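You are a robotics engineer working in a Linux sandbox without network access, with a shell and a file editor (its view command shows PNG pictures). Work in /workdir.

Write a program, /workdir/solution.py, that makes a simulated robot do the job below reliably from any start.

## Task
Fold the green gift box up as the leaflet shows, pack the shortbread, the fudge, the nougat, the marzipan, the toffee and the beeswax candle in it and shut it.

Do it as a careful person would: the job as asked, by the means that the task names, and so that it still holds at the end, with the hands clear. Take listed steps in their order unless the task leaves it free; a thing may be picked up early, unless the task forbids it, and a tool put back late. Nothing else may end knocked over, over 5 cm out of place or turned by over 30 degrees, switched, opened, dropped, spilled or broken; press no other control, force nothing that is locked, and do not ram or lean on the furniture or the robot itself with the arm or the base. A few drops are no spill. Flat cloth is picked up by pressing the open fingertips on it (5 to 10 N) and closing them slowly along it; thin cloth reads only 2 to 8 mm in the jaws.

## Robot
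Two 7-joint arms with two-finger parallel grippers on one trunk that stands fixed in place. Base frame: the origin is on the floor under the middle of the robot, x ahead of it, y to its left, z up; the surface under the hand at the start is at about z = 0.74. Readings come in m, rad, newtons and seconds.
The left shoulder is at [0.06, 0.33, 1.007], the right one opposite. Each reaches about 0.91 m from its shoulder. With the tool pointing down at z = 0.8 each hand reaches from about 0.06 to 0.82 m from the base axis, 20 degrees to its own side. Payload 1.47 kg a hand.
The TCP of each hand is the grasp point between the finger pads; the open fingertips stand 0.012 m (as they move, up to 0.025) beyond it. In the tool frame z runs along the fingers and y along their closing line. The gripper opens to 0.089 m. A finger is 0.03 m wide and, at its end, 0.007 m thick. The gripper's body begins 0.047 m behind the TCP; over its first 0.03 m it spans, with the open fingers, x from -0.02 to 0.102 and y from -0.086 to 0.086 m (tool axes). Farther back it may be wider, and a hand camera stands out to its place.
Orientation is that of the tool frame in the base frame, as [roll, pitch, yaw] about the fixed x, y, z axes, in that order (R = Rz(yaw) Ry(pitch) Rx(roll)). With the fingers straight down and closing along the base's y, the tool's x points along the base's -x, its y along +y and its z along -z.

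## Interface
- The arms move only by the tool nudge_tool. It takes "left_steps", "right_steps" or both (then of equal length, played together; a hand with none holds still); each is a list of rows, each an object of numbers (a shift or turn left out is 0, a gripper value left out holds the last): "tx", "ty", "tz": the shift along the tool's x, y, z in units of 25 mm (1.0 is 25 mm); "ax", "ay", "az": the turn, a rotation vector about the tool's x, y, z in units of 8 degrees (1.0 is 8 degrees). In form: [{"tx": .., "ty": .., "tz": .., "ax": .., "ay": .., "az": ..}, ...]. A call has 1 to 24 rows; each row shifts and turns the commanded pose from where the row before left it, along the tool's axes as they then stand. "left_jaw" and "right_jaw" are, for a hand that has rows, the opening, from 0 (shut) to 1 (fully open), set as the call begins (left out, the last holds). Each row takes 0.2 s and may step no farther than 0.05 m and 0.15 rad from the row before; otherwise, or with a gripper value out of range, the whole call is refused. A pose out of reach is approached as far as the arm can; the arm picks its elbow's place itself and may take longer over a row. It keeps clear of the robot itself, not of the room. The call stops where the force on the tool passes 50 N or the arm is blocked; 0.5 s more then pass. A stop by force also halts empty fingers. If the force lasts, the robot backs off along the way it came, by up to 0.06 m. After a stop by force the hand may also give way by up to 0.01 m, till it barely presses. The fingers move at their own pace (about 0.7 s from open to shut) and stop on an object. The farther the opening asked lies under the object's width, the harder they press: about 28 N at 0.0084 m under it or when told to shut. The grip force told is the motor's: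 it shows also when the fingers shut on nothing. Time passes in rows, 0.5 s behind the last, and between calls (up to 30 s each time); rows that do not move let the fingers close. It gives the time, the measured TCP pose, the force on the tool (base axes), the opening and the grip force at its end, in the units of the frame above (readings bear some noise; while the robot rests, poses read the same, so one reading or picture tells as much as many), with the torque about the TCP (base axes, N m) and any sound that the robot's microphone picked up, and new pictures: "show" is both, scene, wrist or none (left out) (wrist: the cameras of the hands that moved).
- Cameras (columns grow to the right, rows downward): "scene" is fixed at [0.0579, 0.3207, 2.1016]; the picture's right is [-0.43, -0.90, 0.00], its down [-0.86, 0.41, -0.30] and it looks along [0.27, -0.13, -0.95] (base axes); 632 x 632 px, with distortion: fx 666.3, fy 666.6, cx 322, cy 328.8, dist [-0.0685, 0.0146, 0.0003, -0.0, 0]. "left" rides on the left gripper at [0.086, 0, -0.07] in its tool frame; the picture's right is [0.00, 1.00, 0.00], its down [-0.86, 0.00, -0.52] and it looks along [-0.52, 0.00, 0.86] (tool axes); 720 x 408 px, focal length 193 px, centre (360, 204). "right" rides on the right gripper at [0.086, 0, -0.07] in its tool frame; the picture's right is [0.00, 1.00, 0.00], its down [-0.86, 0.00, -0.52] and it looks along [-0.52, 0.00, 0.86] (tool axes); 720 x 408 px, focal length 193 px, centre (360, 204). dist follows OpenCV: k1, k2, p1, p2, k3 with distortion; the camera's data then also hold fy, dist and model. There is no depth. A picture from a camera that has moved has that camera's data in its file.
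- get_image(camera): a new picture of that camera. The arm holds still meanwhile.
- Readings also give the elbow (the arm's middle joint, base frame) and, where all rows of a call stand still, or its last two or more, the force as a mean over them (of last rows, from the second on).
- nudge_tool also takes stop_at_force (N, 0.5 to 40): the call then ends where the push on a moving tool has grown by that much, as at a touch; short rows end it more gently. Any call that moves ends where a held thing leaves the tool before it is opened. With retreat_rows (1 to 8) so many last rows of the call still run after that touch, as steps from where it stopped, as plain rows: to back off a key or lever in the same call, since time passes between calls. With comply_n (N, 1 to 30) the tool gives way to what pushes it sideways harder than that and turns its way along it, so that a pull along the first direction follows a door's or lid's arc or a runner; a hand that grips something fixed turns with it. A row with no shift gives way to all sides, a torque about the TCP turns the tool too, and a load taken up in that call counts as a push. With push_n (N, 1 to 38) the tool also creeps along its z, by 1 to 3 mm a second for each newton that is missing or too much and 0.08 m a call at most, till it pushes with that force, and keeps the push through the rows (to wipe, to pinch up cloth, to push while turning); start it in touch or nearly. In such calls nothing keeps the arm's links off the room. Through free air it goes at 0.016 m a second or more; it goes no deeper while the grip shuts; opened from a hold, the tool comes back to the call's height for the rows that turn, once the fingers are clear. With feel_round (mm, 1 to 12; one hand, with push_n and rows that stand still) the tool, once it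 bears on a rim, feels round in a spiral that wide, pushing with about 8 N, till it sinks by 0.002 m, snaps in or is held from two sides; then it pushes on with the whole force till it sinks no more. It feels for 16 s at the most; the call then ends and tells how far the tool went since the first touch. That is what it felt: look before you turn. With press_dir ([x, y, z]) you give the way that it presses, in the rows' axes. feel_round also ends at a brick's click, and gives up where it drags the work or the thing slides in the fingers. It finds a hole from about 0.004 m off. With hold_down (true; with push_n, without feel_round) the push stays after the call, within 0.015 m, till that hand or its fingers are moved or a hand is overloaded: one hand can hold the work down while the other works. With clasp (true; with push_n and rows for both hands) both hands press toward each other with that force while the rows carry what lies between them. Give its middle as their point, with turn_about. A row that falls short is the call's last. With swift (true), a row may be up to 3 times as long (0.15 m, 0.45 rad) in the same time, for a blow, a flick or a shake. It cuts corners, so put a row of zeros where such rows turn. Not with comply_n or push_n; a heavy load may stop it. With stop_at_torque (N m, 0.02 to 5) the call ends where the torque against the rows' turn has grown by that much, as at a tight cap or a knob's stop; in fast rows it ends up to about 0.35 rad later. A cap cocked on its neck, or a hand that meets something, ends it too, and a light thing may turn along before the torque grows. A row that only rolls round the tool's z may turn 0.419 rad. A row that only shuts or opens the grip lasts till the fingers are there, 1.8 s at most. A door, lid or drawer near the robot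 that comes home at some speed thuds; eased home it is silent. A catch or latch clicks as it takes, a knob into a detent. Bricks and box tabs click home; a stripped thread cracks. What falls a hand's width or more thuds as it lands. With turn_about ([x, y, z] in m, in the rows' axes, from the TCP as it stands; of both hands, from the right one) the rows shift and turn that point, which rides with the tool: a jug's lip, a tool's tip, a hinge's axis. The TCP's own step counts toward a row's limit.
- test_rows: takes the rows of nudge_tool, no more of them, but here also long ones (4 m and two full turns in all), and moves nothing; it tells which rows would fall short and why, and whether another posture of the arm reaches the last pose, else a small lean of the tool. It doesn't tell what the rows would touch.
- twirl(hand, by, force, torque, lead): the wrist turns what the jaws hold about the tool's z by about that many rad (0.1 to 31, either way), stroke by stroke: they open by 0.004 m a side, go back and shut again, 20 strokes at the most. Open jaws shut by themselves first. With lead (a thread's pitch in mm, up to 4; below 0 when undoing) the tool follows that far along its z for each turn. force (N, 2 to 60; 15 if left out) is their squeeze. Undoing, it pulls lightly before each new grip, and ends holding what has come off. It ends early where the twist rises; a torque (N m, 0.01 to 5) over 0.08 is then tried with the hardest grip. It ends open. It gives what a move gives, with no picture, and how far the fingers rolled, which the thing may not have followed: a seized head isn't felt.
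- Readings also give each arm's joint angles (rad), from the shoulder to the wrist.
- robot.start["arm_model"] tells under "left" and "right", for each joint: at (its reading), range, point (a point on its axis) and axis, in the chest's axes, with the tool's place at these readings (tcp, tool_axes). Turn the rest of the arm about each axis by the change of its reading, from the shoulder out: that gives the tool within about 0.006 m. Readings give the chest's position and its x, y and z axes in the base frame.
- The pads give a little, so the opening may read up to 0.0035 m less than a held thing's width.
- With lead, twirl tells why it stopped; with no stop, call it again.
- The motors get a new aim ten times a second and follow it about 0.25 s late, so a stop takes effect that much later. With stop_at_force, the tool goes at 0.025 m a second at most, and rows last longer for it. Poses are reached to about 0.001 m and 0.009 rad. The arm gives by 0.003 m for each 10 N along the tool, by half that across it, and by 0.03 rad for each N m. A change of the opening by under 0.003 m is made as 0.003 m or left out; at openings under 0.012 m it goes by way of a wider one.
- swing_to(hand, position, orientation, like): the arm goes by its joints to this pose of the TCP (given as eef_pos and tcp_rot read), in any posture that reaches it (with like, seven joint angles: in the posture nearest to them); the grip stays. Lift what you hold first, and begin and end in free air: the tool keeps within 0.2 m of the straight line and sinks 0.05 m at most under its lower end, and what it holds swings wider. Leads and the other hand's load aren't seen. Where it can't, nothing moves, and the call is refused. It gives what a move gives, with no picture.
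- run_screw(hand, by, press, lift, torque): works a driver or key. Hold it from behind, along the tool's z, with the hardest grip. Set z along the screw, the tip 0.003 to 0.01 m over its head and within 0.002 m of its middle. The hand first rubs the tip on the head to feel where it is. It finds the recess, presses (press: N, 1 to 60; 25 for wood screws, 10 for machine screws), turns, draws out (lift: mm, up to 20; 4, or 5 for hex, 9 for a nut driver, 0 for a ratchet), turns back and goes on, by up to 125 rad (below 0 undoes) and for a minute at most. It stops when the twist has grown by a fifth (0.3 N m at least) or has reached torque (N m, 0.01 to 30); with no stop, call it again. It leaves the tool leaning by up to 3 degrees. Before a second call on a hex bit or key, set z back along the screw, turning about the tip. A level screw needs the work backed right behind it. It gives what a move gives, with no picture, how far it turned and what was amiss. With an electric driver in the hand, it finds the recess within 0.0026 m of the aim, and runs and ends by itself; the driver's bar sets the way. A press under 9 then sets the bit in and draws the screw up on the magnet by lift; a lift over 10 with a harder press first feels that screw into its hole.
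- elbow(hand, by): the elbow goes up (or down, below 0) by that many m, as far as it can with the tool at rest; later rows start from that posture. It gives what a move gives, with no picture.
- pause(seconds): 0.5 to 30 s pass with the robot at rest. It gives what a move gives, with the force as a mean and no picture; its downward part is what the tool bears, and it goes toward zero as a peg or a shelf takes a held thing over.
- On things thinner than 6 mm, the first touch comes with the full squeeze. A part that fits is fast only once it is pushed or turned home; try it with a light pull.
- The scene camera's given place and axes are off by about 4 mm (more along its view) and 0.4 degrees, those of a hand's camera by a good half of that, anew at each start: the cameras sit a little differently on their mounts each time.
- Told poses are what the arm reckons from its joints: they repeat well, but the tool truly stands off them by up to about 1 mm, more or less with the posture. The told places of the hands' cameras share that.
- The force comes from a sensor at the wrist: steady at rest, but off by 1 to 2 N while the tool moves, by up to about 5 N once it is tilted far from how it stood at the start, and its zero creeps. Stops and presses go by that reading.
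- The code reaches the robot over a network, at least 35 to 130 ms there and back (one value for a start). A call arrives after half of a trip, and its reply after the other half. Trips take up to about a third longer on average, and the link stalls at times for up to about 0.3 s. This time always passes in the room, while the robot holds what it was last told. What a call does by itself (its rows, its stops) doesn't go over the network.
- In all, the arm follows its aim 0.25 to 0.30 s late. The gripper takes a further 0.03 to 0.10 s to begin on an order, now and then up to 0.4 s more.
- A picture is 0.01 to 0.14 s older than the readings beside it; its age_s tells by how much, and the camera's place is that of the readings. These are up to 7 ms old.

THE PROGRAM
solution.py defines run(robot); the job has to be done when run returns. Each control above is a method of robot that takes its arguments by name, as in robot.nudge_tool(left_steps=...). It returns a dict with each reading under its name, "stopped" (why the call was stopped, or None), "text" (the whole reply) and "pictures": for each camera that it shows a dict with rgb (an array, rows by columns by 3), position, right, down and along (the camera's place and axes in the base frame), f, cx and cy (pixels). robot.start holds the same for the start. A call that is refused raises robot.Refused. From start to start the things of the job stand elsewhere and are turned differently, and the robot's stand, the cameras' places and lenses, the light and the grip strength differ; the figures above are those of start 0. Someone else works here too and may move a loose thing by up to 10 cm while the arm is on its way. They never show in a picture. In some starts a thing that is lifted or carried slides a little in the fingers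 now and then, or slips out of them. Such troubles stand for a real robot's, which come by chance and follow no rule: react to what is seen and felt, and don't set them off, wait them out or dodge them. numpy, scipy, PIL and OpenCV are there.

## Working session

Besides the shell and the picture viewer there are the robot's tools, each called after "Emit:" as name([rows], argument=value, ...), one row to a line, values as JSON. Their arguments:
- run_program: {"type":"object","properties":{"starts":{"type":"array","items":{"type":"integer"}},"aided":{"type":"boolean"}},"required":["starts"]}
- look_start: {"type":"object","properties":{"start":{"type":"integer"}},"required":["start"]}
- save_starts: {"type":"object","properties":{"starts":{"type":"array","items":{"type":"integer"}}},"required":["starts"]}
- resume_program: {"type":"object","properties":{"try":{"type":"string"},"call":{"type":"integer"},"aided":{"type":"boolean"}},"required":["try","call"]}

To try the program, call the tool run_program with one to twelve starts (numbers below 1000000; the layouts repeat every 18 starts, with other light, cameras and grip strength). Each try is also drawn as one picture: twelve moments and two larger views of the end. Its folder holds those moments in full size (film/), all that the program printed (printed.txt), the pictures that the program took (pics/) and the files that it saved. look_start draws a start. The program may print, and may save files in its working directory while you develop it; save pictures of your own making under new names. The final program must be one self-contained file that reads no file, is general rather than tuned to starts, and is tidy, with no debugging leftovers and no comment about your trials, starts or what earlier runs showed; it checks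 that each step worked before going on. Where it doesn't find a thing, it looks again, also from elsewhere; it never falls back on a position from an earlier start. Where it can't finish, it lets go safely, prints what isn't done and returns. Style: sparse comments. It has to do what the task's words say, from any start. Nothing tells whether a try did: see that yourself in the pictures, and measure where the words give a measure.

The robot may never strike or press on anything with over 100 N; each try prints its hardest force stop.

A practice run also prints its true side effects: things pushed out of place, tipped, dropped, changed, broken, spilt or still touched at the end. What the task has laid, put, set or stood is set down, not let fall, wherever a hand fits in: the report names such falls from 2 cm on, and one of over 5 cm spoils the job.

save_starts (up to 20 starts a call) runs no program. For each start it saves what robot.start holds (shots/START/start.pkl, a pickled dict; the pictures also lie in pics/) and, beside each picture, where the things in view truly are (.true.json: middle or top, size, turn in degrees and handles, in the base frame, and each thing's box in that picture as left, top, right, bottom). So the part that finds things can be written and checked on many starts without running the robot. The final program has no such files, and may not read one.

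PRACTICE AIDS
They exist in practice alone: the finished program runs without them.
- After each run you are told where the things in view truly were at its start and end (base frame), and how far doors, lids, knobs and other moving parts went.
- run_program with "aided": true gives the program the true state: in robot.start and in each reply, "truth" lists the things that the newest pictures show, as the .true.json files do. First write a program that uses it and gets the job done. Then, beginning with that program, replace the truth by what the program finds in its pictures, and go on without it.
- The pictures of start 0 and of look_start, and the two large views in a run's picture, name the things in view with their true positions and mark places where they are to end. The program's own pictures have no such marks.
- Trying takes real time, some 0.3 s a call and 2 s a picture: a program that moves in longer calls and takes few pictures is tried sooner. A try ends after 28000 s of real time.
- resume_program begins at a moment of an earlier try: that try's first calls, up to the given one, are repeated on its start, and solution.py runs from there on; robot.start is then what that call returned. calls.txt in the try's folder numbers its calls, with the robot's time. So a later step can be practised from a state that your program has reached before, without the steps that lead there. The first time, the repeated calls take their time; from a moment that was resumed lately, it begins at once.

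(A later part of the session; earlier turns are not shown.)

```bash
cd /workdir; cat dev/kin3.py dev/rig3.py
```

```text
import numpy as np
import cv2
from scipy.spatial.transform import Rotation as Rot

L, R = 'left', 'right'
OTHER = {L: R, R: L}
D = np.radians
WMAX = 0.0888
GIVE = np.array([0.62, 0.84, 1.3, 1.25, 1.5, 2.3, 0.8]) * 1e-3


def V(*a):
    return np.array(a, float)


def unit(v):
    return v / np.linalg.norm(v)


def rotvec(v):
    return cv2.Rodrigues(np.asarray(v, float))[0]


def logrot(M):
    return Rot.from_matrix(M).as_rotvec()


def rot(axis, deg):
    return rotvec(unit(np.asarray(axis, float)) * D(deg))


def az(deg):
    return V(np.cos(D(deg)), np.sin(D(deg)), 0)


UP = V(0, 0, 1)


def ori(cam, lean=0, to=0):
    """Fingers down, the camera towards azimuth cam, the wrist leaning towards azimuth to."""
    return rot(az(to + 90), lean) @ rot(UP, cam - 180) @ np.diag([-1., 1, -1])


def split(M):
    """An orientation as the lean's rotation vector and the camera's azimuth."""
    axis = np.cross(UP, -M[:, 2])
    lean = axis / (np.linalg.norm(axis) + 1e-12) * np.arccos(np.clip(-M[2, 2], -1, 1))
    x = rotvec(-lean) @ M[:, 0]
    return lean, np.degrees(np.arctan2(x[1], x[0]))


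def tip_ext(w):
    return 0.055 * np.cos(np.arcsin((w / 2 - 0.009) / 0.055)) - 0.0299


TIP = V(0, 0, tip_ext(0))


def segment_gaps(a, b):
    """Gaps between two sets of capsules (start, end, radius)."""
    p, d1, q, d2 = a[0][:, None], (a[1] - a[0])[:, None], b[0][None], (b[1] - b[0])[None]
    r = p - q
    A, E, B = (d1 * d1).sum(-1) + 1e-12, (d2 * d2).sum(-1) + 1e-12, (d1 * d2).sum(-1)
    C, F = (d1 * r).sum(-1), (d2 * r).sum(-1)
    s = np.clip((B * F - C * E) / (A * E - B * B + 1e-15), 0, 1)
    t = np.clip((B * s + F) / E, 0, 1)
    s = np.clip((B * t - C) / A, 0, 1)
    return np.linalg.norm(r + s[..., None] * d1 - t[..., None] * d2, axis=-1) - a[2][:, None] - b[2][None]


class Arm:
    def __init__(self, start, hand):
        m = start['arm_model'][hand]
        C, o = np.array(start['chest axes']).T, np.array(start['chest position'])
        self.side = 1 if hand == R else -1
        self.q0, self.lim = np.array(m['at']), np.array(m['range'])
        self.pt = np.array(m['point']) @ C.T + o
        self.ax = np.array([unit(C @ a) for a in m['axis']])
        self.K = np.array([np.cross(np.eye(3), a) for a in self.ax])
        self.KK = self.K @ self.K
        self.p0 = C @ np.array(m['tcp']) + o
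        self.R0 = Rot.from_matrix(C @ np.array(m['tool_axes']).T).as_matrix()

    def fk(self, q):
        d = (q - self.q0)[:, None, None]
        turn = np.eye(3) + np.sin(d) * self.K + (1 - np.cos(d)) * self.KK
        M, t, P, A = np.eye(3), np.zeros(3), np.empty((7, 3)), np.empty((7, 3))
        for i in range(7):
            P[i], A[i] = M @ self.pt[i] + t, M @ self.ax[i]
            M = M @ turn[i]
            t = P[i] - M @ self.pt[i]
        return M @ self.p0 + t, M @ self.R0, P, A

    def ik(self, pose, q, swivel=None, rounds=30):
        q = np.array(q, float)
        for _ in range(rounds):
            p, M, P, A = self.fk(q)
            e = np.concatenate([pose[0] - p, 0.3 * cv2.Rodrigues(pose[1] @ M.T)[0][:, 0]])
            J = np.vstack([np.cross(A, p - P).T, 0.3 * A.T])
            if swivel is not None:
                J, e = np.vstack([J, 0.3 * np.eye(7)[2]]), np.append(e, 0.3 * (swivel - q[2]))
            if e @ e < 1e-8:
                return q
            d = J.T @ np.linalg.solve(J @ J.T + 1e-4 * np.eye(len(e)), e)
            q += d * min(1, 0.4 / np.abs(d).max())
        return None

    def slack(self, q):
        """Least angle left to a joint limit or to the stretched elbow."""
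        return min((q - self.lim[:, 0]).min(), (self.lim[:, 1] - q).min(), q[3] - 0.62)

    def solve(self, pose, q=None):
        """Joint angles for a pose: with the elbow up, or else as reached from q."""
        d = pose[0] - 0.2 * pose[1][:, 2] - self.pt[1]
        if q is None:
            bearing = np.arctan2(d[1], d[0])
            q = self.ik(pose, [self.side * bearing, 0.3, 0, 1.8, 0, 1.0, self.side * (bearing - D(split(pose[1])[1]))], 0)
        else:
            q = self.ik(pose, q + self.side * np.eye(7)[6] * D(split(self.fk(q)[1])[1] - split(pose[1])[1]))
        if q is not None:
            q[6] = (q[6] + np.pi) % (2 * np.pi) - np.pi
        return q

    def give(self, q, force, torque):
        p, M, P, A = self.fk(q)
        J, z = np.vstack([np.cross(A, p - P).T, A.T]), M[:, 2]
        d = J @ (GIVE * (J.T @ np.r_[force, torque]))
        return d[:3] + 0.00017 * force + 0.00011 * z * (z @ force), d[3:] + 0.029 * torque

    def capsules(self, q, w):
        p, M, P, A = self.fk(q)
        sh, el, wr, fl, z = P[1], P[3], P[5], P[6], M[:, 2]
        up, fore, s2, s4, s6 = (self.side * A[i] for i in (2, 4, 1, 3, 5))
        C = [(sh - 0.25 * UP, sh, 0.06), (sh, sh + 0.075 * s2, 0.057),
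             (sh + 0.07 * s2, sh + 0.07 * s2 + 0.13 * up, 0.055), (sh + 0.14 * up, el, 0.06),
             (el - 0.07 * s4, el + 0.01 * s4, 0.055), (el - 0.07 * s4, wr - 0.24 * fore - 0.05 * s4, 0.052),
             (wr - 0.3 * fore, wr - 0.15 * fore, 0.048), (wr - 0.15 * fore, wr - 0.08 * fore - 0.05 * s6, 0.04),
             (wr - 0.08 * fore - 0.05 * s6, wr - 0.055 * s6, 0.037), (wr - 0.055 * s6, wr + 0.005 * s6, 0.045),
             (wr, fl - 0.097 * z, 0.046), (fl - 0.105 * z, fl - 0.01 * z, 0.043)]
        e = tip_ext(w)
        T = [((0.035, 0, -0.125), (0.09, 0, -0.075), 0.011), ((0.09, 0, -0.072), (0.09, 0, -0.072), 0.021),
             ((-0.033, 0, -0.115), (-0.033, 0, -0.09), 0.024)]
        for s in (-1, 1):
            knuckle = (0, s * (0.042 + 0.37 * w), -0.047 - 0.1 * w)
            T += [((0, s * 0.018, -0.125), (0, s * 0.028, -0.077), 0.034), ((0, s * 0.035, -0.075), knuckle, 0.013),
                  (knuckle, (0, s * (w / 2 + 0.008), e - 0.045), 0.013)]
            T += [((x, s * (w / 2 + 0.005), e - 0.045), (x, s * (w / 2 + 0.003), e - 0.006), 0.006) for x in (-0.009, 0.009)]
        a, b, r = (np.array(x) for x in zip(*C))
        ta, tb, tr = (np.array(x) for x in zip(*T))
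        return np.vstack([a, p + ta @ M.T]), np.vstack([b, p + tb @ M.T]), np.r_[r, tr]


TABLE = 0.74
CARD = 0.003


class Failed(Exception):
    pass


def lowest(M, w=0):
    """The fingertip corner (tool frame) that lies lowest with the tool turned by M."""
    return V(-0.015 * np.clip(M[2, 0] * 20, -1, 1), -(w / 2 + 0.007) * np.clip(M[2, 1] * 20, -1, 1), tip_ext(w))


def raised(pose, dz):
    return pose[0] + dz * UP, pose[1]


class Hands:
    def __init__(self, robot):
        self.robot, self.last = robot, robot.start
        model = robot.start if 'arm_model' in robot.start else START  # DEV
        self.arm = {h: Arm(model, h) for h in (L, R)}
        self.cmd = {h: self.pose(h) for h in (L, R)}
        self.jaw = {h: self.width(h) for h in (L, R)}
        self.zero = {h: np.zeros(6) for h in (L, R)}
        self.fence = []

    def pose(self, h):
        return np.array(self.last[h + '_eef_pos']), Rot.from_euler('xyz', self.last[h + '_tcp_rot']).as_matrix()

    def joints(self, h):
        return np.array(self.last[h + '_joint angles'])

    def width(self, h):
        return self.last[h + '_gripper_width']

    def wrench(self, h):
        return np.r_[self.last[h + '_ft_force'], self.last[h + '_torque']] - self.zero[h]

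    def tare(self, h):
        self.zero[h] = self.zero[h] + self.wrench(h)

    def call(self, control, **args):
        self.last = getattr(self.robot, control)(**args)
        trace(self, control, args)  # DEV
        return self.last

    def wait(self, seconds):
        self.call('pause', seconds=seconds)

    def sync(self, h):
        """Work the commanded pose out from the measured one and the load."""
        p, M = self.pose(h)
        w = self.wrench(h)
        d, r = self.arm[h].give(self.joints(h), w[:3], w[3:])
        self.cmd[h] = p - d, rotvec(-r) @ M

    def loaded(self, h, pose, force, point):
        """The command that holds the tool at pose while force acts on that point of it."""
        q = self.arm[h].ik(pose, self.joints(h))
        d, r = self.arm[h].give(self.joints(h) if q is None else q, force, np.cross(pose[1] @ point, force))
        return pose[0] - d, rotvec(-r) @ pose[1]

    def move(self, paths, step=0.04, jaw=None, show=None, **mode):
        """Lead the hands through lists of poses. Returns why the move was stopped, or None."""
        seq = {h: [self.cmd[h]] for h in paths}
        for i in range(max(map(len, paths.values()))):
            legs = {h: (seq[h][-1], P[min(i, len(P) - 1)]) for h, P in paths.items()}
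            turns = {h: logrot(a[1].T @ b[1]) for h, (a, b) in legs.items()}
            n = int(np.ceil(max(max(np.linalg.norm(b[0] - a[0]) / step, np.linalg.norm(turns[h]) / 0.148, 1e-3)
                                for h, (a, b) in legs.items()) - 1e-6))
            for h, (a, b) in legs.items():
                seq[h] += [(a[0] + (b[0] - a[0]) * k / n, a[1] @ rotvec(turns[h] * k / n)) for k in range(1, n + 1)]
        total = len(seq[h]) - 1
        for h, S in seq.items():
            Q, _ = self.follow(h, S, self.joints(h))
            if Q and self.gap(h, Q, (jaw or {}).get(h, self.jaw[h]), self.state()) < min(0.002, self.gap(h, Q[:1], self.jaw[h], self.state()) - 0.002):
                raise Failed('the arms would meet')
        for first in range(0, total, 24):
            end, args = min(total, first + 24), dict(mode)
            for h, S in seq.items():
                rows = [np.r_[a[1].T @ (b[0] - a[0]) / 0.025, logrot(a[1].T @ b[1]) / D(8)]
                        for a, b in zip(S[first:end], S[first + 1:end + 1])]
                args[h + '_steps'] = [dict(zip(('tx', 'ty', 'tz', 'ax', 'ay', 'az'), map(float, r))) for r in rows]
                if jaw and h in jaw:
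                    self.jaw[h] = jaw[h]
                    args[h + '_jaw'] = float(np.clip(jaw[h] / WMAX, 0, 1))
                self.cmd[h] = S[end]
            if show and end == total:
                args['show'] = show
            stopped = self.call('nudge_tool', **args)['stopped']
            stopped = stopped or ('out of reach' if 'out of reach' in self.last['text'] else None)
            if stopped or 'push_n' in mode:
                for h in seq:
                    self.sync(h)
            if stopped:
                return stopped

    def grip(self, h, w, rows=3):
        self.move({h: [self.cmd[h]] * rows}, jaw={h: w})

    def shifted(self, h, d):
        return self.cmd[h][0] + d, self.cmd[h][1]

    def swing(self, h, pose):
        q = self.arm[h].solve(pose)
        self.call('swing_to', hand=h, position=pose[0].tolist(), like=q.tolist(),
                  orientation=Rot.from_matrix(pose[1]).as_euler('xyz').tolist())
        self.cmd[h] = pose

    def state(self):
        return {h: (self.joints(h), self.cmd[h], self.jaw[h]) for h in (L, R)}

    def follow(self, h, poses, q):
        """The joint angles along a list of poses, and how safely the arm gets through them (1: well)."""
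        arm, Q = self.arm[h], []
        for pose in poses:
            q = arm.ik(pose, q)
            if q is None:
                return None, -9
            Q.append(q)
        return Q, min(min(arm.slack(q) / 0.12, (abs(q[5]) - 0.05) / 0.2) for q in Q)

    def body(self, h, Q, w):
        return tuple(np.concatenate(x) for x in zip(*(self.arm[h].capsules(q, w) for q in Q)))

    def gap(self, h, Q, w, state):
        q, _, wide = state[OTHER[h]]
        return segment_gaps(self.body(h, Q, w), self.body(OTHER[h], [q], wide)).min()

    def room(self, body):
        """How far the arm stays in front of the stands at the back of the table."""
        P, r = np.vstack(body[:2]), np.tile(body[2], 2)
        high = P[:, 2] - TABLE
        gap = 1.0
        for edge, normal, lo, hi in self.fence:
            along = (P - edge) @ np.cross(UP, normal)
            before = (0.36 * high - (P - edge) @ normal) * 0.94
            beside = np.maximum(np.maximum(lo - along, along - hi), high - 0.27)
            gap = min(gap, (np.maximum(before, beside) - r).min())
        return gap

    def rate(self, h, poses, w, state, beat=0):
        """How safe a path is (1: well clear of everything), and the state after it."""
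        Q, score = self.follow(h, poses, state[h][0])
        if score <= beat:
            return score, None
        score = min(score, 1, self.gap(h, Q, w, state) / 0.022, self.room(self.body(h, Q, w)) / 0.004)
        return score, {**state, h: (Q[-1], poses[-1], w)}

    def legs(self, start, goal, floor):
        """The straight ways between two poses, turning either way round, with the fingertips above floor."""
        (la, ca), (lb, cb) = split(start[1]), split(goal[1])
        a, b = (np.maximum(p + M @ TIP, V(-9, -9, TABLE + floor)) for p, M in (start, goal))
        short = (cb - ca + 180) % 360 - 180
        for turn in (short, short - np.copysign(360, short)):
            n = int(np.ceil(max(np.linalg.norm(b - a) / 0.04, np.hypot(D(turn), np.linalg.norm(lb - la)) / 0.142, 1)))
            turns = [(t, rotvec(la + t * (lb - la)) @ ori(ca + t * turn)) for t in np.linspace(0, 1, n + 1)]
            yield [(a + t * (b - a) - M @ TIP, M) for t, M in turns]

    def park(self, h):
        return V(0.36, 0.53 if h == L else -0.25, 0.93), ori(70 if h == L else -40)

    def route(self, h, goal, w, floor, state):
        """The best free way to a pose: its score, its poses and the state after it."""
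        start = state[h][1]
        mid = (start[0] + goal[0]) / 2
        away = V(-0.04, 0.08 if h == L else -0.08, 0.03)
        vias = [(mid + d, M) for d in (away, 2 * away, V(0.06, away[1], 0.06)) for M in (goal[1], start[1])]
        best = 0, None, None
        for via in [None] + vias + [self.park(h)]:
            if via is None:
                ways = self.legs(start, goal, floor)
            else:
                ways = (a + b for a in self.legs(start, via, floor) for b in self.legs(via, goal, floor))
            for way in ways:
                score, after = self.rate(h, way + [goal], w, state, best[0])
                if score > best[0]:
                    best = score, way + [goal], after
                if best[0] >= 0.7:
                    return best
        return best

    def plan(self, goals, floor, lifting=None):
        """Free ways for a list of (hand, pose, jaw), in either order; a hand may first make way."""
        first = goals[0][0]
        aside = lambda h: [(h, self.park(h), self.jaw[h])]
        orders = [goals, goals[::-1], aside(OTHER[first]) + goals] if len(goals) > 1 else [goals]
        if len(goals) == 1 and self.wrench(OTHER[first])[2] < 10:
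            orders.append(aside(OTHER[first]) + goals)
        best, now = (0, None, None), self.state()
        if lifting:
            h = lifting[0]
            pose = raised(self.pose(h), 0.06)
            now[h] = self.arm[h].ik(pose, now[h][0]), pose, 0
        for order in orders:
            state, total, moves = now, 1, []
            for h, goal, w in order:
                score, way, state = self.route(h, goal, w, floor, state)
                total = min(total, score)
                moves.append((h, way, w))
                if total <= best[0]:
                    break
            if total > best[0]:
                best = total, moves, state
            if best[0] >= 0.7:
                break
        return best

    def travel(self, moves, show=None):
        for h, way, w in moves:
            if self.move({h: way}, step=0.045, jaw={h: w}, show=show):
                raise Failed(f'the {h} hand was stopped on its way')
            (p, M), goal = self.pose(h), way[-1]
            if np.linalg.norm(p - goal[0]) > 0.002 or np.linalg.norm(logrot(M @ goal[1].T)) > 0.015:
                note('resync', np.round((p - goal[0]) * 1000, 1), np.round(logrot(M @ goal[1].T), 3))  # DEV
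                self.cmd[h] = p, M
                self.move({h: [goal]}, show=show)
            self.tare(h)

    def reach(self, h, goal, w, floor=0.085, show=None):
        _, moves, _ = self.plan([(h, goal, w)], floor)
        if not moves:
            raise Failed(f'no free way for the {h} hand')
        self.travel(moves, show)
```

```bash
cd /workdir; cat dev/fold3.py dev/dbg3.py dev/e14.py
```

```text
HALF_U, HALF_V = 0.0965, 0.0768


def radial(out, deg):
    return az(out) * np.cos(D(deg)) + UP * np.sin(D(deg))


class Job:
    def __init__(self, robot):
        self.g = Hands(robot)
        self.centre, self.axes = None, None
        self.held = None

    def P(self, p, M, point=TIP):
        """The TCP pose that puts a point of the tool at p; p and M are in the box's frame."""
        M = self.axes @ M
        return self.centre + self.axes @ np.asarray(p, float) - M @ point, M

    def at(self, h, point=TIP):
        p, M = self.g.pose(h)
        return self.axes.T @ (p + M @ point - self.centre)

    def force(self, h):
        return self.axes.T @ self.g.wrench(h)[:3]

    def fence_off(self):
        u, corner = self.axes[:, 0], max((self.centre + self.axes @ V(0.1455, v, 0) for v in (-0.13, 0.25)), key=lambda p: p[0])
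        self.g.fence = [(self.centre + 0.155 * u, u, -0.15, 0.33), (corner + V(0.02, 0, 0), V(1, 0, 0), -1, 1)]

    def stance(self, spot, M):
        pose = self.P(V(*spot, CARD), M, lowest(M))
        return [raised(pose, 0.06), pose]

    def stances(self, h, spots):
        to = 90 if h == L else 270
        turns = [ori(to + cam, lean, to + off) for lean in (25, 33) for cam, off in
                 ((0, 0), (0, -35), (0, 35), (60, -35), (-60, 35), (60, 0), (-60, 0), (90, -70), (-90, 70))]
        return [(spot, M) for M in turns for spot in spots]

    def glance(self, h, poses, w):
        """A quick rating of some poses by themselves, and the room that the arm takes up in them."""
        g = self.g
        q = g.arm[h].solve(poses[0], g.joints(h))
        Q, score = (None, -9) if q is None else g.follow(h, poses, q)
        if score <= 0:
            return score, None
        body = g.body(h, Q, w)
        return min(score, g.room(body) / 0.004, 1), body

    def arrange(self, ways, spots, floor=0.085):
        """Choose among ways (hand, jaw, key poses, detail, cost), go there and hold the box down with the other hand."""
        g, stances, pairs = self.g, {}, []
        for h in {OTHER[way[0]] for way in ways}:
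            options = [(s, 0.15 + 0.002 * i) for i, s in enumerate(self.stances(h, spots[h]))]
            if self.held and self.held[0] == h and self.held[1] in spots[h]:
                options.append((self.held[1:], 0))
            stances[h] = [(s, cost) + self.glance(h, self.stance(*s)[1:], 0) for s, cost in options]
        for way in ways:
            score, body = self.glance(way[0], way[2], way[1])
            for s, cost, steady, other in stances[OTHER[way[0]]]:
                if min(score, steady) > 0:
                    pairs.append((min(score, steady, segment_gaps(body, other).min() / 0.025) - cost - way[4], cost, way, s))
        best = -9, None
        for hope, cost, way, s in sorted(pairs, key=lambda x: -x[0])[:25]:
            if hope < best[0] + 0.1:
                break
            h, w, keys = way[:3]
            stance = self.stance(*s)
            goals = [(h, keys[0], w)] if cost == 0 else [(OTHER[h], stance[0], 0), (h, keys[0], w)]
            score, moves, state = g.plan(goals, floor, self.held if cost else None)
            for hand, poses, jaw in [(OTHER[h], stance, 0)] * (cost > 0) + [(h, keys, w)]:
                if score > 0:
                    more, state = g.rate(hand, poses, jaw, state)
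                    score = min(score, more)
            if score > 0.15 and score - cost - way[4] > best[0]:
                best = score - cost - way[4], way, s, cost, moves, score
        if best[1] is None:
            raise Failed('the arms cannot reach this fold')
        _, way, (spot, M), cost, moves, score = best
        note(f'arrange {way[0]} score {score:.2f} cost {way[4]:.2f} {cost:.2f} moves {len(moves)} hold {spot} {np.round(split(M)[1])} {np.round(np.degrees(split(M)[0]))}')  # DEV
        if cost:
            self.let_go()
        g.travel(moves)
        if cost:
            self.hold(OTHER[way[0]], spot, M)
        return way[0], way[3]

    def hold(self, h, spot, M, force=31):
        g, pose = self.g, self.stance(spot, M)[1]
        g.move({h: [raised(pose, 0.006)]})
        g.tare(h)
        g.move({h: [pose, g.loaded(h, pose, force * UP, lowest(M))]}, step=0.005)
        self.rep(h, 'hold', lowest(M))  # DEV
        for _ in range(3):
            lack = force - g.wrench(h)[2]
            if abs(lack) < 5:
                self.held = h, spot, M
                return
            g.move({h: [g.loaded(h, g.cmd[h], lack * UP, lowest(M))]}, step=0.005)
            self.rep(h, 'hold', lowest(M))  # DEV
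        raise Failed('the box cannot be held down')

    def let_go(self):
        if self.held:
            h, self.held = self.held[0], None
            pose = self.g.pose(h)
            self.g.move({h: [pose, raised(pose, 0.004), raised(pose, 0.06)]})

    def flap_turn(self, out, cam, skew, tilt):
        return rot(az(out), skew) @ ori(cam, tilt, out)

    def pad(self, M, out, w):
        return V(lowest(M)[0], np.sign(M[:, 1] @ az(out)) * w / 2, tip_ext(w))

    def lift_edge(self, h, hinge, out, length, M, force, w=0.055):
        """Bear on a flap's cut edge with one pad and take it up along its arc. Returns where its crease was felt."""
        g, o, rest = self.g, az(out), 0
        inward = lambda a: (M.T @ -radial(out, a)).tolist()
        for attempt in range(4):
            tip = self.pad(M, out, w)
            pad = tip - V(0, 0, length * np.sin(D(rest)))
            p = hinge + o * (length * np.cos(D(rest)) + 0.004)
            g.move({h: [self.P(hinge + o * (length + 0.004) + 0.005 * UP, M, tip)]})
            g.tare(h)
            p[2] = -0.0006
            g.move({h: [self.P(p, M, tip), self.P(p - 0.007 * o, M, tip)]}, step=0.003)
            self.rep(h, 'in', pad)  # DEV
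            g.move({h: [g.shifted(h, 0.0004 * k * UP) for k in range(1, 6)]}, push_n=force + 1, press_dir=inward(rest))
            self.rep(h, 'in', pad)  # DEV
            if not rest:
                hinge = hinge + o * (o @ (self.at(h, pad) - hinge) - length + 0.002)
            for a1 in (12, 25, 46, 70):
                d = self.at(h, pad) - hinge
                a0 = np.degrees(np.arctan2(d[2], o @ d))
                if a1 < a0 + 5:
                    continue
                arc = [g.loaded(h, self.P(hinge + length * radial(out, a), M, pad), self.axes @ radial(out, a) * force, pad)[0]
                       for a in np.linspace(a0, a1, 6)]
                g.move({h: [g.shifted(h, x - arc[0]) for x in arc[1:]]}, push_n=force, press_dir=inward((a0 + a1) / 2))
                self.rep(h, f'a{a1}', pad)  # DEV
                if self.force(h) @ radial(out, a1) < 0.2 * force:
                    break
                a0 = a1
            p = self.at(h, tip)
            clear = V(*p[:2], length + 0.012)
            g.move({h: [self.P(p, M, tip), self.P(clear + 0.01 * o, M, tip), self.P(hinge + o * (length + 0.004) + clear[2] * UP, M, tip)]}, step=0.015, show=SHOW)
            self.rep(h, 'off', pad)  # DEV
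            if a0 == 70:
                return hinge
            rest = max(rest, 3, 0.6 * (a0 - 8))
        raise Failed('a flap does not come up')

    def over_pose(self, hinge, out, cam, skew, a, r):
        M = self.flap_turn(out, cam, skew, np.interp(a, (40, 120), (3, 25)))
        back = V(lowest(M)[0], -np.sign(M[:, 1] @ az(out)) * 0.007, TIP[2])
        return self.P(hinge + 0.0015 * UP + r * radial(out, a) + 0.0015 * radial(out, a - 90), M, back)

    def flap(self, hands, hinge, out, length, spots, most, dwell, r):
        """Fold a flat flap up and well over, so that it stays about upright."""
        ways = []
        for skew in (0, 12, -12, 24, -24):
            for h in hands:
                for cam in (out + 90, out - 90):
                    M = self.flap_turn(out, cam, skew, 5)
                    pad, edge = self.pad(M, out, 0.055), hinge + az(out) * (length + 0.004)
                    keys = [self.P(edge + 0.06 * UP, M, pad), self.P(edge, M, pad), self.P(hinge + length * radial(out, 80), M, pad),
                            self.over_pose(hinge, out, cam, skew, 90, r), self.over_pose(hinge, out, cam, skew, most, r)]
                    ways.append((h, 0.055, keys, (cam, skew), abs(skew) / 60 + 0.02 * (az(cam)[1] > 0) * (h == R) + 0.02 * (az(cam)[1] < 0) * (h == L)))
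        h, (cam, skew) = self.arrange(ways, spots)
        g = self.g
        hinge = self.lift_edge(h, hinge, out, length, self.flap_turn(out, cam, skew, 5), 15)
        M, p = self.flap_turn(out, cam, skew, 3), hinge + az(out) * (length + 0.008)
        g.move({h: [self.P(p + (length + 0.011) * UP, M)] * 2 + [self.P(p + 0.012 * UP, M, V(lowest(M)[0], 0, TIP[2]))]}, jaw={h: 0}, step=0.02)
        g.move({h: [self.over_pose(hinge, out, cam, skew, a, r) for a in np.linspace(60, most, 6)]}, step=0.008, show=SHOW)
        self.rep(h, 'over')  # DEV
        g.wait(dwell)
        back = [self.over_pose(hinge, out, cam, skew, a, r) for a in np.linspace(most - 20, 62, 4)]
        g.move({h: back + [raised(back[-1], 0.045)]}, step=0.015, show=SHOW)
        self.rep(h, 'rel')  # DEV
        return h, cam

    def side(self, s):
        h = L if s > 0 else R
        spots = {L: [(0.045, 0.02), (0.0, 0.05)], R: [(-0.035, -0.02), (0.0, -0.05)]}
        return self.flap([h], V(s * HALF_U, s * 0.005, 0), 90 - 90 * s, 0.049, spots, 143, 4, 0.03)

    def drag(self, h, p, M, shift):
        """Pinch an upright wall at p and slide the box over the table."""
        g, w = self.g, 0.04
        self.let_go()
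        g.reach(h, self.P(p + 0.04 * UP, M), w)
        g.move({h: [self.P(p, M)]}, step=0.02)
        g.grip(h, 0)
        self.rep(h, 'pinch')  # DEV
        g.move({h: [self.P(p + shift, M)]}, step=0.012)
        g.grip(h, w)
        self.centre = self.centre + self.axes @ shift
        g.move({h: [self.P(p + 0.04 * UP, M)]}, show=SHOW)

    def ear_pose(self, su, sv, M, a):
        e = V(-su * np.sin(D(a)), sv * np.cos(D(a)), 0)
        n = V(-su * np.cos(D(a)), -sv * np.sin(D(a)), 0)
        stand = 0.0015 + 0.015 * abs(M[:, 0] @ n) + 0.007 * abs(M[:, 1] @ n) + max(0, -0.022 * M[:, 2] @ n)
        slant = np.interp(a, (-25, 0, 60), (0.012, 0.004, 0))
        z = np.interp(a, (30, 90), (0.007, 0.019)) + (M @ (TIP - lowest(M)))[2]
        return self.P(V(su * (HALF_U + slant), sv * 0.0733, z) + 0.04 * e - stand * n, M)

    def ear(self, su, sv):
        """Sweep an ear round; low down, so that the side does not give way instead."""
        ways, out = [], 90 - 90 * su
        for h in (L, R):
            own = 90 if h == L else 270
            slope = own + (45 if (h == L) == (su < 0) else -45)
            turns = [(own + t, 10, to) for t in (0, 45, -45, 90, -90) for to in (out, slope)]
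            turns += [(to + t, 22, to) for to in (out, slope, own, own + 180) for t in (180, 0, 150, 210)]
            for cam, lean, to in turns:
                M = ori(cam, lean, to)
                keys = [self.ear_pose(su, sv, M, a) for a in (-25, 60, 142)]
                cost = lean / 200 + 0.05 * (1 - az(cam) @ az(own)) + 0.1 * (1 - az(to) @ az(out))
                ways.append((h, 0, [raised(keys[0], 0.06)] + keys, M, cost))
        spots = {L: [(0.0, 0.05), (0.045, 0.02), (0.04, 0.15)], R: [(0.0, -0.05), (-0.035, -0.02), (0.0, -0.1)]}
        h, M = self.arrange(ways, spots)
        self.g.move({h: [self.ear_pose(su, sv, M, -25)]}, step=0.025)
        self.g.move({h: [self.ear_pose(su, sv, M, a) for a in np.linspace(-25, 40, 5)]}, step=0.015)  # DEV
        self.rep(h, 'ear40')  # DEV
        self.g.move({h: [self.ear_pose(su, sv, M, a) for a in np.linspace(40, 142, 6)]}, step=0.015, show=SHOW)
        self.rep(h, 'ear')  # DEV
        back = [self.ear_pose(su, sv, M, a) for a in (120, 95, 70, 60)]
        self.g.move({h: back + [raised(back[-1], 0.06)]}, step=0.02, show=SHOW)
        self.rep(h, 'rel')  # DEV

    def front(self):
        g, spots = self.g, {L: [(0.0, 0.05)]}
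        self.flap([R], V(0, -0.128, 0), 270, 0.05, spots, 120, 0.5, 0.03)
        top = lambda a: V(0, -HALF_V, 0.0015) + 0.0515 * radial(270, a)
        ways = []
        for skew in (0, -10, -20):
            for cam in (0, 180):
                turn = lambda tilt: self.flap_turn(270, cam, skew, tilt)
                keys = [self.P(top(0) + d * radial(270, 75), turn(15)) for d in (0.07, 0.025)] + [self.P(V(0, -0.06, 0.03), turn(0))]
                ways.append((R, 0.045, keys, (cam, skew), abs(skew) / 60))
        _, (cam, skew) = self.arrange(ways, spots)
        turn = lambda tilt: self.flap_turn(270, cam, skew, tilt)
        g.move({R: [self.P(top(0) + 0.025 * radial(270, 75), turn(15))]}, step=0.02)
        g.grip(R, 0)
        self.rep(R, 'pinch')  # DEV
        for A in ((10, 25, 40), (55, 70), (80, 91)):
            g.move({R: [self.P(top(a) + 0.025 * radial(270, 75 + a / 6), turn(15 - a / 6)) for a in A]}, step=0.008, show=SHOW)
            self.rep(R, f'raise {A[-1]}')  # DEV
        g.wait(4)
        g.move({R: [g.cmd[R], self.P(V(0, -0.095, 0.08), turn(0)), self.P(V(0, -0.105, 0.115), turn(0))]}, jaw={R: 0.05}, step=0.012, show=SHOW)
        self.rep(R, 'released')  # DEV
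        self.front_turn = turn


import pickle, time
np.set_printoptions(precision=3, suppress=True, linewidth=200)
START = {'arm_model': {'left': {'at': [1.31353, -0.47002, -0.92607, 2.16508, -0.3845, 1.29189, -2.58256], 'range': [[-3.05433, 3.05433], [-2.02458, 2.05949], [-3.05433, 3.05433], [-0.05236, 3.15905], [-3.05433, 3.05433], [-1.65806, 3.10669], [-3.05433, 3.05433]], 'point': [[0.06, 0.33, 0.0], [0.06, 0.33, 0.0], [0.0262, 0.4583, 0.2612], [0.074, 0.4418, 0.2755], [0.3862, 0.283, 0.2509], [0.3862, 0.283, 0.2509], [0.4509, 0.2428, 0.154]], 'axis': [[0.0, 0.0, -1.0], [0.9671, 0.2544, 0.0], [0.1152, -0.438, -0.8915], [0.3998, 0.8421, -0.362], [-0.818, 0.506, 0.2736], [0.5258, 0.8506, -0.0014], [-0.0008, 0.0021, 1.0]], 'slides': [False, False, False, False, False, False, False], 'tcp': [0.451, 0.2425, 0.0042], 'tool_axes': [[-1.0, -0.0054, -0.0008], [-0.0054, 1.0, -0.0022], [0.0008, -0.0021, -1.0]]}, 'right': {'at': [2.09317, -0.77493, -1.48126, 1.78634, -0.77615, 1.47917, -2.40489], 'range': [[-3.05433, 3.05433], [-2.02458, 2.05949], [-3.05433, 3.05433], [-0.05236, 3.15905], [-3.05433, 3.05433], [-1.65806, 3.10669], [-3.05433, 3.05433]], 'point': [[0.06, -0.33, 0.0], [0.06, -0.33, 0.0], [0.1623, -0.5077, 0.2093], [0.2059, -0.4787, 0.2126], [0.4987, -0.2862, 0.2364], [0.4987, -0.2862, 0.2364], [0.555, -0.2352, 0.1394]], 'axis': [[0.0, 0.0, 1.0], [-0.8667, -0.4989, 0.0], [0.3491, -0.6064, 0.7144], [-0.4325, 0.5721, 0.6969], [0.7374, 0.6692, -0.0916], [-0.6721, 0.7405, -0.001], [0.0006, -0.0008, -1.0]], 'slides': [False, False, False, False, False, False, False], 'tcp': [0.5551, -0.2354, -0.0104], 'tool_axes': [[-1.0, -0.0003, -0.0006], [-0.0003, 1.0, -0.0008], [0.0006, -0.0008, -1.0]]}}, 'chest axes': [[1.0, 0.0, 0.0], [0.0, 1.0, 0.0], [0.0, 0.0, 1.0]], 'chest position':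 [-0.0001, -0.0001, 1.0068]}
SHOW = 'wrist'
_f = open('log.txt', 'w')
TRUTH = {}


def note(*a):
    _f.write(' '.join(str(x) for x in a) + '\n'); _f.flush()


CALLS = [0]
HIST = []


def trace(g, control, args):
    o = g.last; CALLS[0] += 1
    for t in o.get('truth', []) or []: TRUTH[t['name']] = t
    for l in o['text'].split('\n'):
        if l.strip() and not l.startswith(('clock', 'left_', 'right_', 'chest', 'stopped in', 'left joints', 'right joints')) and 'stops so far' not in l: note('   |', l[:220])
    if o['stopped']: note('   stopped:', o['stopped'][:150])
    HIST.append((control, {k: v for k, v in args.items() if 'steps' not in k}, [h for h in (L, R) if h + '_steps' in args], {k: v for k, v in o.items() if k not in ('pictures', 'text')})); pickle.dump(HIST, open('hist.pkl', 'wb'))
    c = [g.arm[h].capsules(g.joints(h), g.width(h)) for h in (L, R)]
    gap = segment_gaps(*c).min()
    if gap < 0.015: note(f'   GAP {gap:.3f}')


def angles(o):
    return ' '.join(f"{''.join(w[0] for w in t['name'][15:].split()) if t['name'][15:] not in ('lid','tuck') else t['name'][15:]}={t['now']:.0f}" for t in o.get('truth', []) or [] if t['name'].startswith('green gift box ') and 'now' in t and abs(t['now']) > 0.5)


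def _rep(s, h, tag='', point=TIP):
    g = s.g
    note(f"#{CALLS[0]} {tag} t={g.last['clock']} {h[0]} p={np.round(s.at(h, point) * 1000, 1)} F={np.round(s.force(h), 1)} ", angles(g.last))


def _true(s, fresh=True):
    if getattr(s.g.robot, 'dry', False) is True and s.centre is not None: return
    for t in s.g.last.get('truth', []) or []: TRUTH[t['name']] = t
    b = TRUTH['green gift box']
    c = V(*b['centre'][:2], TABLE)
    if s.centre is not None: note('box moved', np.round(s.axes.T @ (c - s.centre) * 1000, 1), b['yaw'], b['tilt'], b['centre'])
    s.centre, s.axes = c, rot(UP, b['yaw'])


Job.rep = _rep
Job.true = _true


def resumed(robot, held=None):
    j = Job(robot); g = j.g
    for c in ('scene', L, R):
        for t in robot.get_image(camera=c).get('truth', []): TRUTH[t['name']] = t
    j.true()
    for h in (L, R): g.sync(h)
    if held:
        h = held[0]; j.held = h, held[1], j.axes.T @ g.cmd[h][1]; g.jaw[h] = 0
    return j


def roll(j):
    g = j.g; w = 0.045
    def P(v, z, tilt=15):
        M = j.front_turn(tilt); return j.P(V(0, v, z), M, V(0, np.sign(M[1, 1]) * (w / 2 + 0.007), tip_ext(w)))
    M = j.front_turn(0); loc = V(0, np.sign(M[1, 1]) * (w / 2 + 0.007), tip_ext(w))
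    g.move({R: [P(-0.15, 0.115), P(-0.15, 0.066)]}, jaw={R: w}, show='wrist'); j.rep(R, 'behind', loc)
    g.move({R: [P(-0.1, 0.072), P(-0.075, 0.08)]}, step=0.012, show='wrist'); j.rep(R, '90', loc)
    for a in (30, 60, 90):
        g.move({R: [P(-0.0768 + 0.0365 * np.sin(D(a)) - 0.0015 * np.cos(D(a)), 0.0495 + 0.0365 * np.cos(D(a)) + 0.0015 * np.sin(D(a)))]}, step=0.006, show='wrist'); j.rep(R, f'roll {a}', loc)
    for v, z, t in ((-0.036, 0.044, 15), (-0.031, 0.036, 10), (-0.028, 0.026, 5), (-0.027, 0.014, 0)):
        g.move({R: [P(v, z, t)]}, step=0.004, show='wrist'); j.rep(R, 'down', loc)
    for w in (0.034, 0.024, 0.015, 0.011, 0.008):
        g.move({R: [j.P(V(0, -0.079 + max(w, 0.011) / 2, 0.012), M, V(0, 0, tip_ext(w)))] * 3}, jaw={R: w}, show='wrist'); j.rep(R, f"w {w} {g.width(R)} {g.last['right_finger_force']}")
    g.grip(R, 0.04); j.rep(R, 'open')
    g.move({R: [g.shifted(R, 0.08 * UP)]}, show='both'); j.rep(R, 'up'); j.true()


def run(robot):
    if robot.start['clock'] > 1:
        j = resumed(robot, (L, (0.0, 0.05)))
    else:
        j = Job(robot); g = j.g; j.true(); j.fence_off()
        g.swing(L, (j.centre + V(0, 0.1, 0.22), ori(90))); g.swing(R, (V(0.48, -0.12, 0.92), ori(300)))
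        h, cam = j.side(-1); j.true()
        j.drag(R, V(-HALF_U - 0.003, 0, 0.028), ori(cam, 6, 180), V(-0.035, 0, 0)); j.true()
        j.side(1); j.true()
        for su, sv in ((1, 1), (-1, 1), (-1, -1), (1, -1)):
            j.ear(su, sv); j.true()
    j.front(); j.true()
    roll(j)
    j.let_go()
```

Emit:
resume_program(try="020_start5", call=69, aided=true)

```text
start 5: the program ran to its end; ended at 228 s after 41 calls; force stops 0; side effects: none; picture: runs/021_start5/film.png
truly, at the start (base frame, m): green gift box middle [0.581, 0.22, 0.741], turned 29.0 degrees; shortbread middle [0.499, -0.187, 0.75], turned -46.0 degrees; green gift box inside top [0.58, 0.222, 0.743], turned 29.0 degrees; fudge middle [0.567, -0.1, 0.75], turned 175.0 degrees; nougat middle [0.707, -0.118, 0.75], turned 145.0 degrees; marzipan middle [0.494, -0.011, 0.749], turned -10.0 degrees; toffee middle [0.571, -0.041, 0.749], turned -109.0 degrees; beeswax candle middle [0.708, 0.018, 0.75], turned -120.0 degrees; orange charging lead middle [0.523, -0.258, 0.742]; orange flat plug middle [0.623, -0.238, 0.745], turned -92.0 degrees; orange round plug middle [0.622, -0.284, 0.746], turned -92.0 degrees; green gift box left back ear middle [0.427, 0.25, 0.741], turned to 0.0 degrees (shut 90.0, open 0.0); red flat plug middle [0.62, -0.338, 0.745], turned -92.0 degrees; green gift box left side middle [0.476, 0.162, 0.741], turned to -0.0 degrees (shut 90.0, open 0.0); red charging lead middle [0.52, -0.358, 0.742]; green gift box back wall middle [0.533, 0.309, 0.741], turned to -0.0 degrees (shut 90.0, open 0.0)
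truly, at the end (base frame, m): green gift box middle [0.55, 0.204, 0.742], turned 29.0 degrees; shortbread middle [0.499, -0.187, 0.75], turned -46.0 degrees; green gift box inside top [0.549, 0.206, 0.743], turned 29.0 degrees; fudge middle [0.567, -0.1, 0.75], turned 175.0 degrees; nougat middle [0.707, -0.118, 0.75], turned 145.0 degrees; marzipan middle [0.494, -0.011, 0.749], turned -10.0 degrees; toffee middle [0.571, -0.041, 0.749], turned -109.0 degrees; beeswax candle middle [0.708, 0.018, 0.75], turned -120.0 degrees; green gift box inner wall middle [0.601, 0.111, 0.808], turned to 42.3 degrees (shut 90.0, open 0.0); green gift box wall top middle [0.602, 0.109, 0.782], turned to 5.8 degrees (shut 90.0, open 0.0); green gift box front wall middle [0.594, 0.124, 0.76], turned to 51.6 degrees (shut 90.0, open 0.0); green gift box left back ear middle [0.444, 0.238, 0.771], turned to 72.9 degrees (shut 90.0, open 0.0); green gift box back wall middle [0.502, 0.292, 0.742], turned to 0.0 degrees (shut 90.0, open 0.0); green gift box right back ear middle [0.579, 0.314, 0.771], turned to 69.0 degrees (shut 90.0, open 0.0); green gift box right front ear middle [0.655, 0.17, 0.772], turned to 76.0 degrees (shut 90.0, open 0.0); green gift box left front ear middle [0.524, 0.099, 0.771], turned to 77.2 degrees (shut 90.0, open 0.0)
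truly, parts that move: green gift box left back ear turns from 90 (shut) to 0 (open) degrees: 0 at the start, 0 to 144.7 on the way, 72.9 at the end; green gift box left side turns from 90 (shut) to 0 (open) degrees: -0 at the start, -0 to 133.7 on the way, 76.7 at the end; green gift box back wall turns from 90 (shut) to 0 (open) degrees: -0 at the start, -0 to -0 on the way, 0 at the end; green gift box right back ear turns from 90 (shut) to 0 (open) degrees: 0 at the start, 0 to 137.8 on the way, 69 at the end; green gift box right side turns from 90 (shut) to 0 (open) degrees: 0 at the start, 0 to 131.3 on the way, 75.1 at the end; green gift box lid turns from 90 (shut) to 0 (open) degrees: -0 at the start, -0 to -0 on the way, -0 at the end; green gift box right lid wing turns from 90 (shut) to 0 (open) degrees: 0 at the start, 0 to 0 on the way, 0 at the end; green gift box left front ear turns from 90 (shut) to 0 (open) degrees: -0 at the start, -0 to 139.4 on the way, 77.2 at the end
```

```bash
cd /workdir; cat runs/021_start5/log.txt | cut -c1-260; ls runs/021_start5 runs/021_start5/pics | head -80
```

```text
arrange right score 1.00 cost 0.00 0.00 moves 1 hold (0.0, 0.05) 90.0 [-24.   1.   0.]
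#3 in t=157.6 r p=[   0.7 -176.2   -0.1] F=[ 0.3 -2.6  1.8]  lbe=73 rbe=69 lfe=70 rfe=71
#4 in t=159.2 r p=[   1.1 -173.5   -0. ] F=[ -0.3 -13.    0.6]  lbe=73 rbe=69 lfe=70 rfe=71
#5 a12 t=160.8 r p=[   0.5 -172.     8.8] F=[  0.6 -14.2   1.4]  iw=5 wt=5 lbe=73 rbe=69 lfe=70 rfe=71
#6 a25 t=162.4 r p=[   0.5 -168.8   18.3] F=[  1.5 -14.4   2.8]  iw=11 wt=11 lbe=73 rbe=69 lfe=70 rfe=71
#7 a46 t=164.0 r p=[   0.3 -159.    33.4] F=[  1.3 -13.2   7. ]  iw=26 wt=18 lbe=73 rbe=69 lfe=70 rfe=71
#8 a70 t=165.8 r p=[   0.2 -138.8   45.8] F=[-0.5 -7.7 12.7]  iw=62 wt=13 lbe=73 rbe=69 lfe=70 rfe=71
#9 off t=167.6 r p=[   0.6 -179.7   63. ] F=[ 0.  -0.1  0.4]  iw=28 lbe=73 wt=4 rbe=69 ls=74 rs=69
#11 over t=172.3 r p=[   1.2 -123.2   26.7] F=[-1.4 -6.   2.2]  iw=92 wt=17 fw=7 lbe=73 rbe=69 lfe=70 rfe=71
#13 rel t=176.2 r p=[   1.1 -148.6   70.9] F=[ 0.2 -0.3  0.4]  iw=47 lbe=73 rbe=69 wt=6 ls=74 rs=69
arrange right score 1.00 cost 0.00 0.00 moves 1 hold (0.0, 0.05) 90.0 [-24.   1.   0.]
#16 pinch t=181.2 r p=[   2.  -135.1   27. ] F=[2.  0.7 1.1]  iw=66 wt=8 fw=1 lbe=73 rbe=69 rfe=71 lfe=70
#17 raise 40 t=183.1 r p=[   0.9 -122.6   57.2] F=[-0.4 -1.6 -3.5]  iw=42 wt=7 fw=34 lbe=73 rbe=69 rfe=71 lfe=70
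#18 raise 70 t=184.5 r p=[  1.1 -99.7  75.1] F=[-0.7 -4.  -0.7]  iw=22 wt=4 fw=62 lbe=73 rbe=69 rfe=77 lfe=78
#19 raise 91 t=186.0 r p=[  1.2 -79.4  81. ] F=[-0.8 -3.9  1.1]  iw=7 wt=2 fw=83 lbe=73 rbe=69 rfe=87 lfe=87
#21 released t=193.1 r p=[   0.6 -105.7  116.3] F=[-0.5 -0.1 -0.3]  iw=29 lbe=73 rbe=69 wt=6 ls=70 rs=69 fw=46
box moved [-0.8  2.7  0. ] 29.0 0 [0.55, 0.204, 0.741]
#22 behind t=194.7 r p=[   0.8 -150.3   67.4] F=[ 0.1 -0.3 -0.2]  iw=29 wt=6 lbe=73 rbe=69 fw=46 ls=70 rs=69
#23 90 t=197.7 r p=[  1.2 -75.5  81.4] F=[ 0.4 -1.4  0.5]  iw=41 wt=8 fw=73 lbe=73 rbe=69 rfe=82 lfe=83
#24 roll 30 t=198.9 r p=[  0.8 -60.6  82.1] F=[ 0.2 -1.7  0.3]  iw=44 wt=8 fw=81 lbe=73 rbe=69 rfe=86 lfe=86
#25 roll 60 t=200.4 r p=[  0.6 -45.5  72.5] F=[-0.6 -1.4  4. ]  iw=57 wt=10 fw=87 lbe=73 rbe=69 rfe=97 lfe=96
#26 roll 90 t=201.8 r p=[  0.8 -35.3  63.1] F=[-4.4  1.8 13.1]  wt=10 iw=64 fw=95 lbe=73 rfe=112 rbe=69 lfe=110
#27 down t=203.0 r p=[  1.4 -30.1  60.7] F=[-8.2  1.2 19. ]  wt=12 iw=65 fw=96 lbe=73 rfe=113 rbe=69 lfe=111
#28 down t=204.8 r p=[  3.5 -30.8  43.3] F=[ 2.6 -0.4  6.2]  iw=72 wt=11 fw=89 rfe=102 lfe=100 lbe=73 rbe=69
#29 down t=206.0 r p=[  3.5 -29.3  34.3] F=[-0.6 -3.4  9. ]  iw=71 wt=11 fw=92 rfe=106 lfe=104 lbe=73 rbe=69
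#30 down t=207.2 r p=[  3.3 -30.3  22. ] F=[ 1.  -4.8  8.4]  wt=11 iw=71 fw=92 rfe=107 lfe=104 lbe=73 rbe=69
#31 w 0.034 0.041 9.8 t=208.5 r p=[  3.4 -65.4  20.3] F=[-2.  -5.   9.2]  wt=10 iw=71 fw=90 rfe=99 lfe=97 lbe=73 rbe=69
#32 w 0.024 0.0399 12.5 t=210.2 r p=[  3.5 -67.   20.3] F=[ 2.  -1.   6.9]  wt=9 iw=74 fw=88 rfe=96 lfe=95 lbe=73 rbe=69
#33 w 0.015 0.0395 11.0 t=211.5 r p=[  3.3 -70.5  20. ] F=[ 1.8 -0.3  6.7]  wt=9 iw=79 fw=84 rfe=91 lfe=89 lbe=73 rbe=69
#34 w 0.011 0.0391 10.2 t=212.7 r p=[  3.6 -72.4  19.8] F=[1.1 0.2 6.7]  wt=9 iw=81 fw=82 rfe=88 lfe=87 lbe=73 rbe=69
#35 w 0.008 0.0391 9.8 t=218.7 r p=[  3.6 -73.1  19.7] F=[ 1.2 -0.3  6.7]  wt=9 iw=82 fw=81 rfe=88 lfe=87 lbe=73 rbe=69
#36 open t=225.7 r p=[  3.8 -72.8  23.6] F=[-0.7 -0.3  4.7]  wt=11 fw=89 iw=70 rfe=92 lfe=92 lbe=73 rbe=69
#37 up t=226.8 r p=[  0.2 -72.9  92.8] F=[-0.4 -0.  -0.1]  iw=42 wt=6 lbe=73 rbe=69 fw=52 ls=77 rs=75
box moved [0. 0. 0.] 29.0 0 [0.55, 0.204, 0.741]
runs/021_start5:
calls.txt
film
film.png
hist.pkl
log.txt
pics
printed.txt
solution.py

runs/021_start5/pics:
094_scene.json
094_scene.png
095_left.json
095_left.png
096_right.json
096_right.png
106_right.json
106_right.png
108_right.json
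108_right.png
111_right.json
111_right.png
115_right.json
115_right.png
117_right.json
117_right.png
118_right.json
118_right.png
120_right.json
120_right.png
122_right.json
122_right.png
123_right.json
123_right.png
124_right.json
124_right.png
125_right.json
125_right.png
126_right.json
126_right.png
127_right.json
127_right.png
128_right.json
128_right.png
130_right.json
130_right.png
131_right.json
131_right.png
132_right.json
132_right.png
133_right.json
133_right.png
134_right.json
134_right.png
135_right.json
135_right.png
136_right.json
136_right.png
139_right.json
139_right.png
139_scene.json
139_scene.png
```

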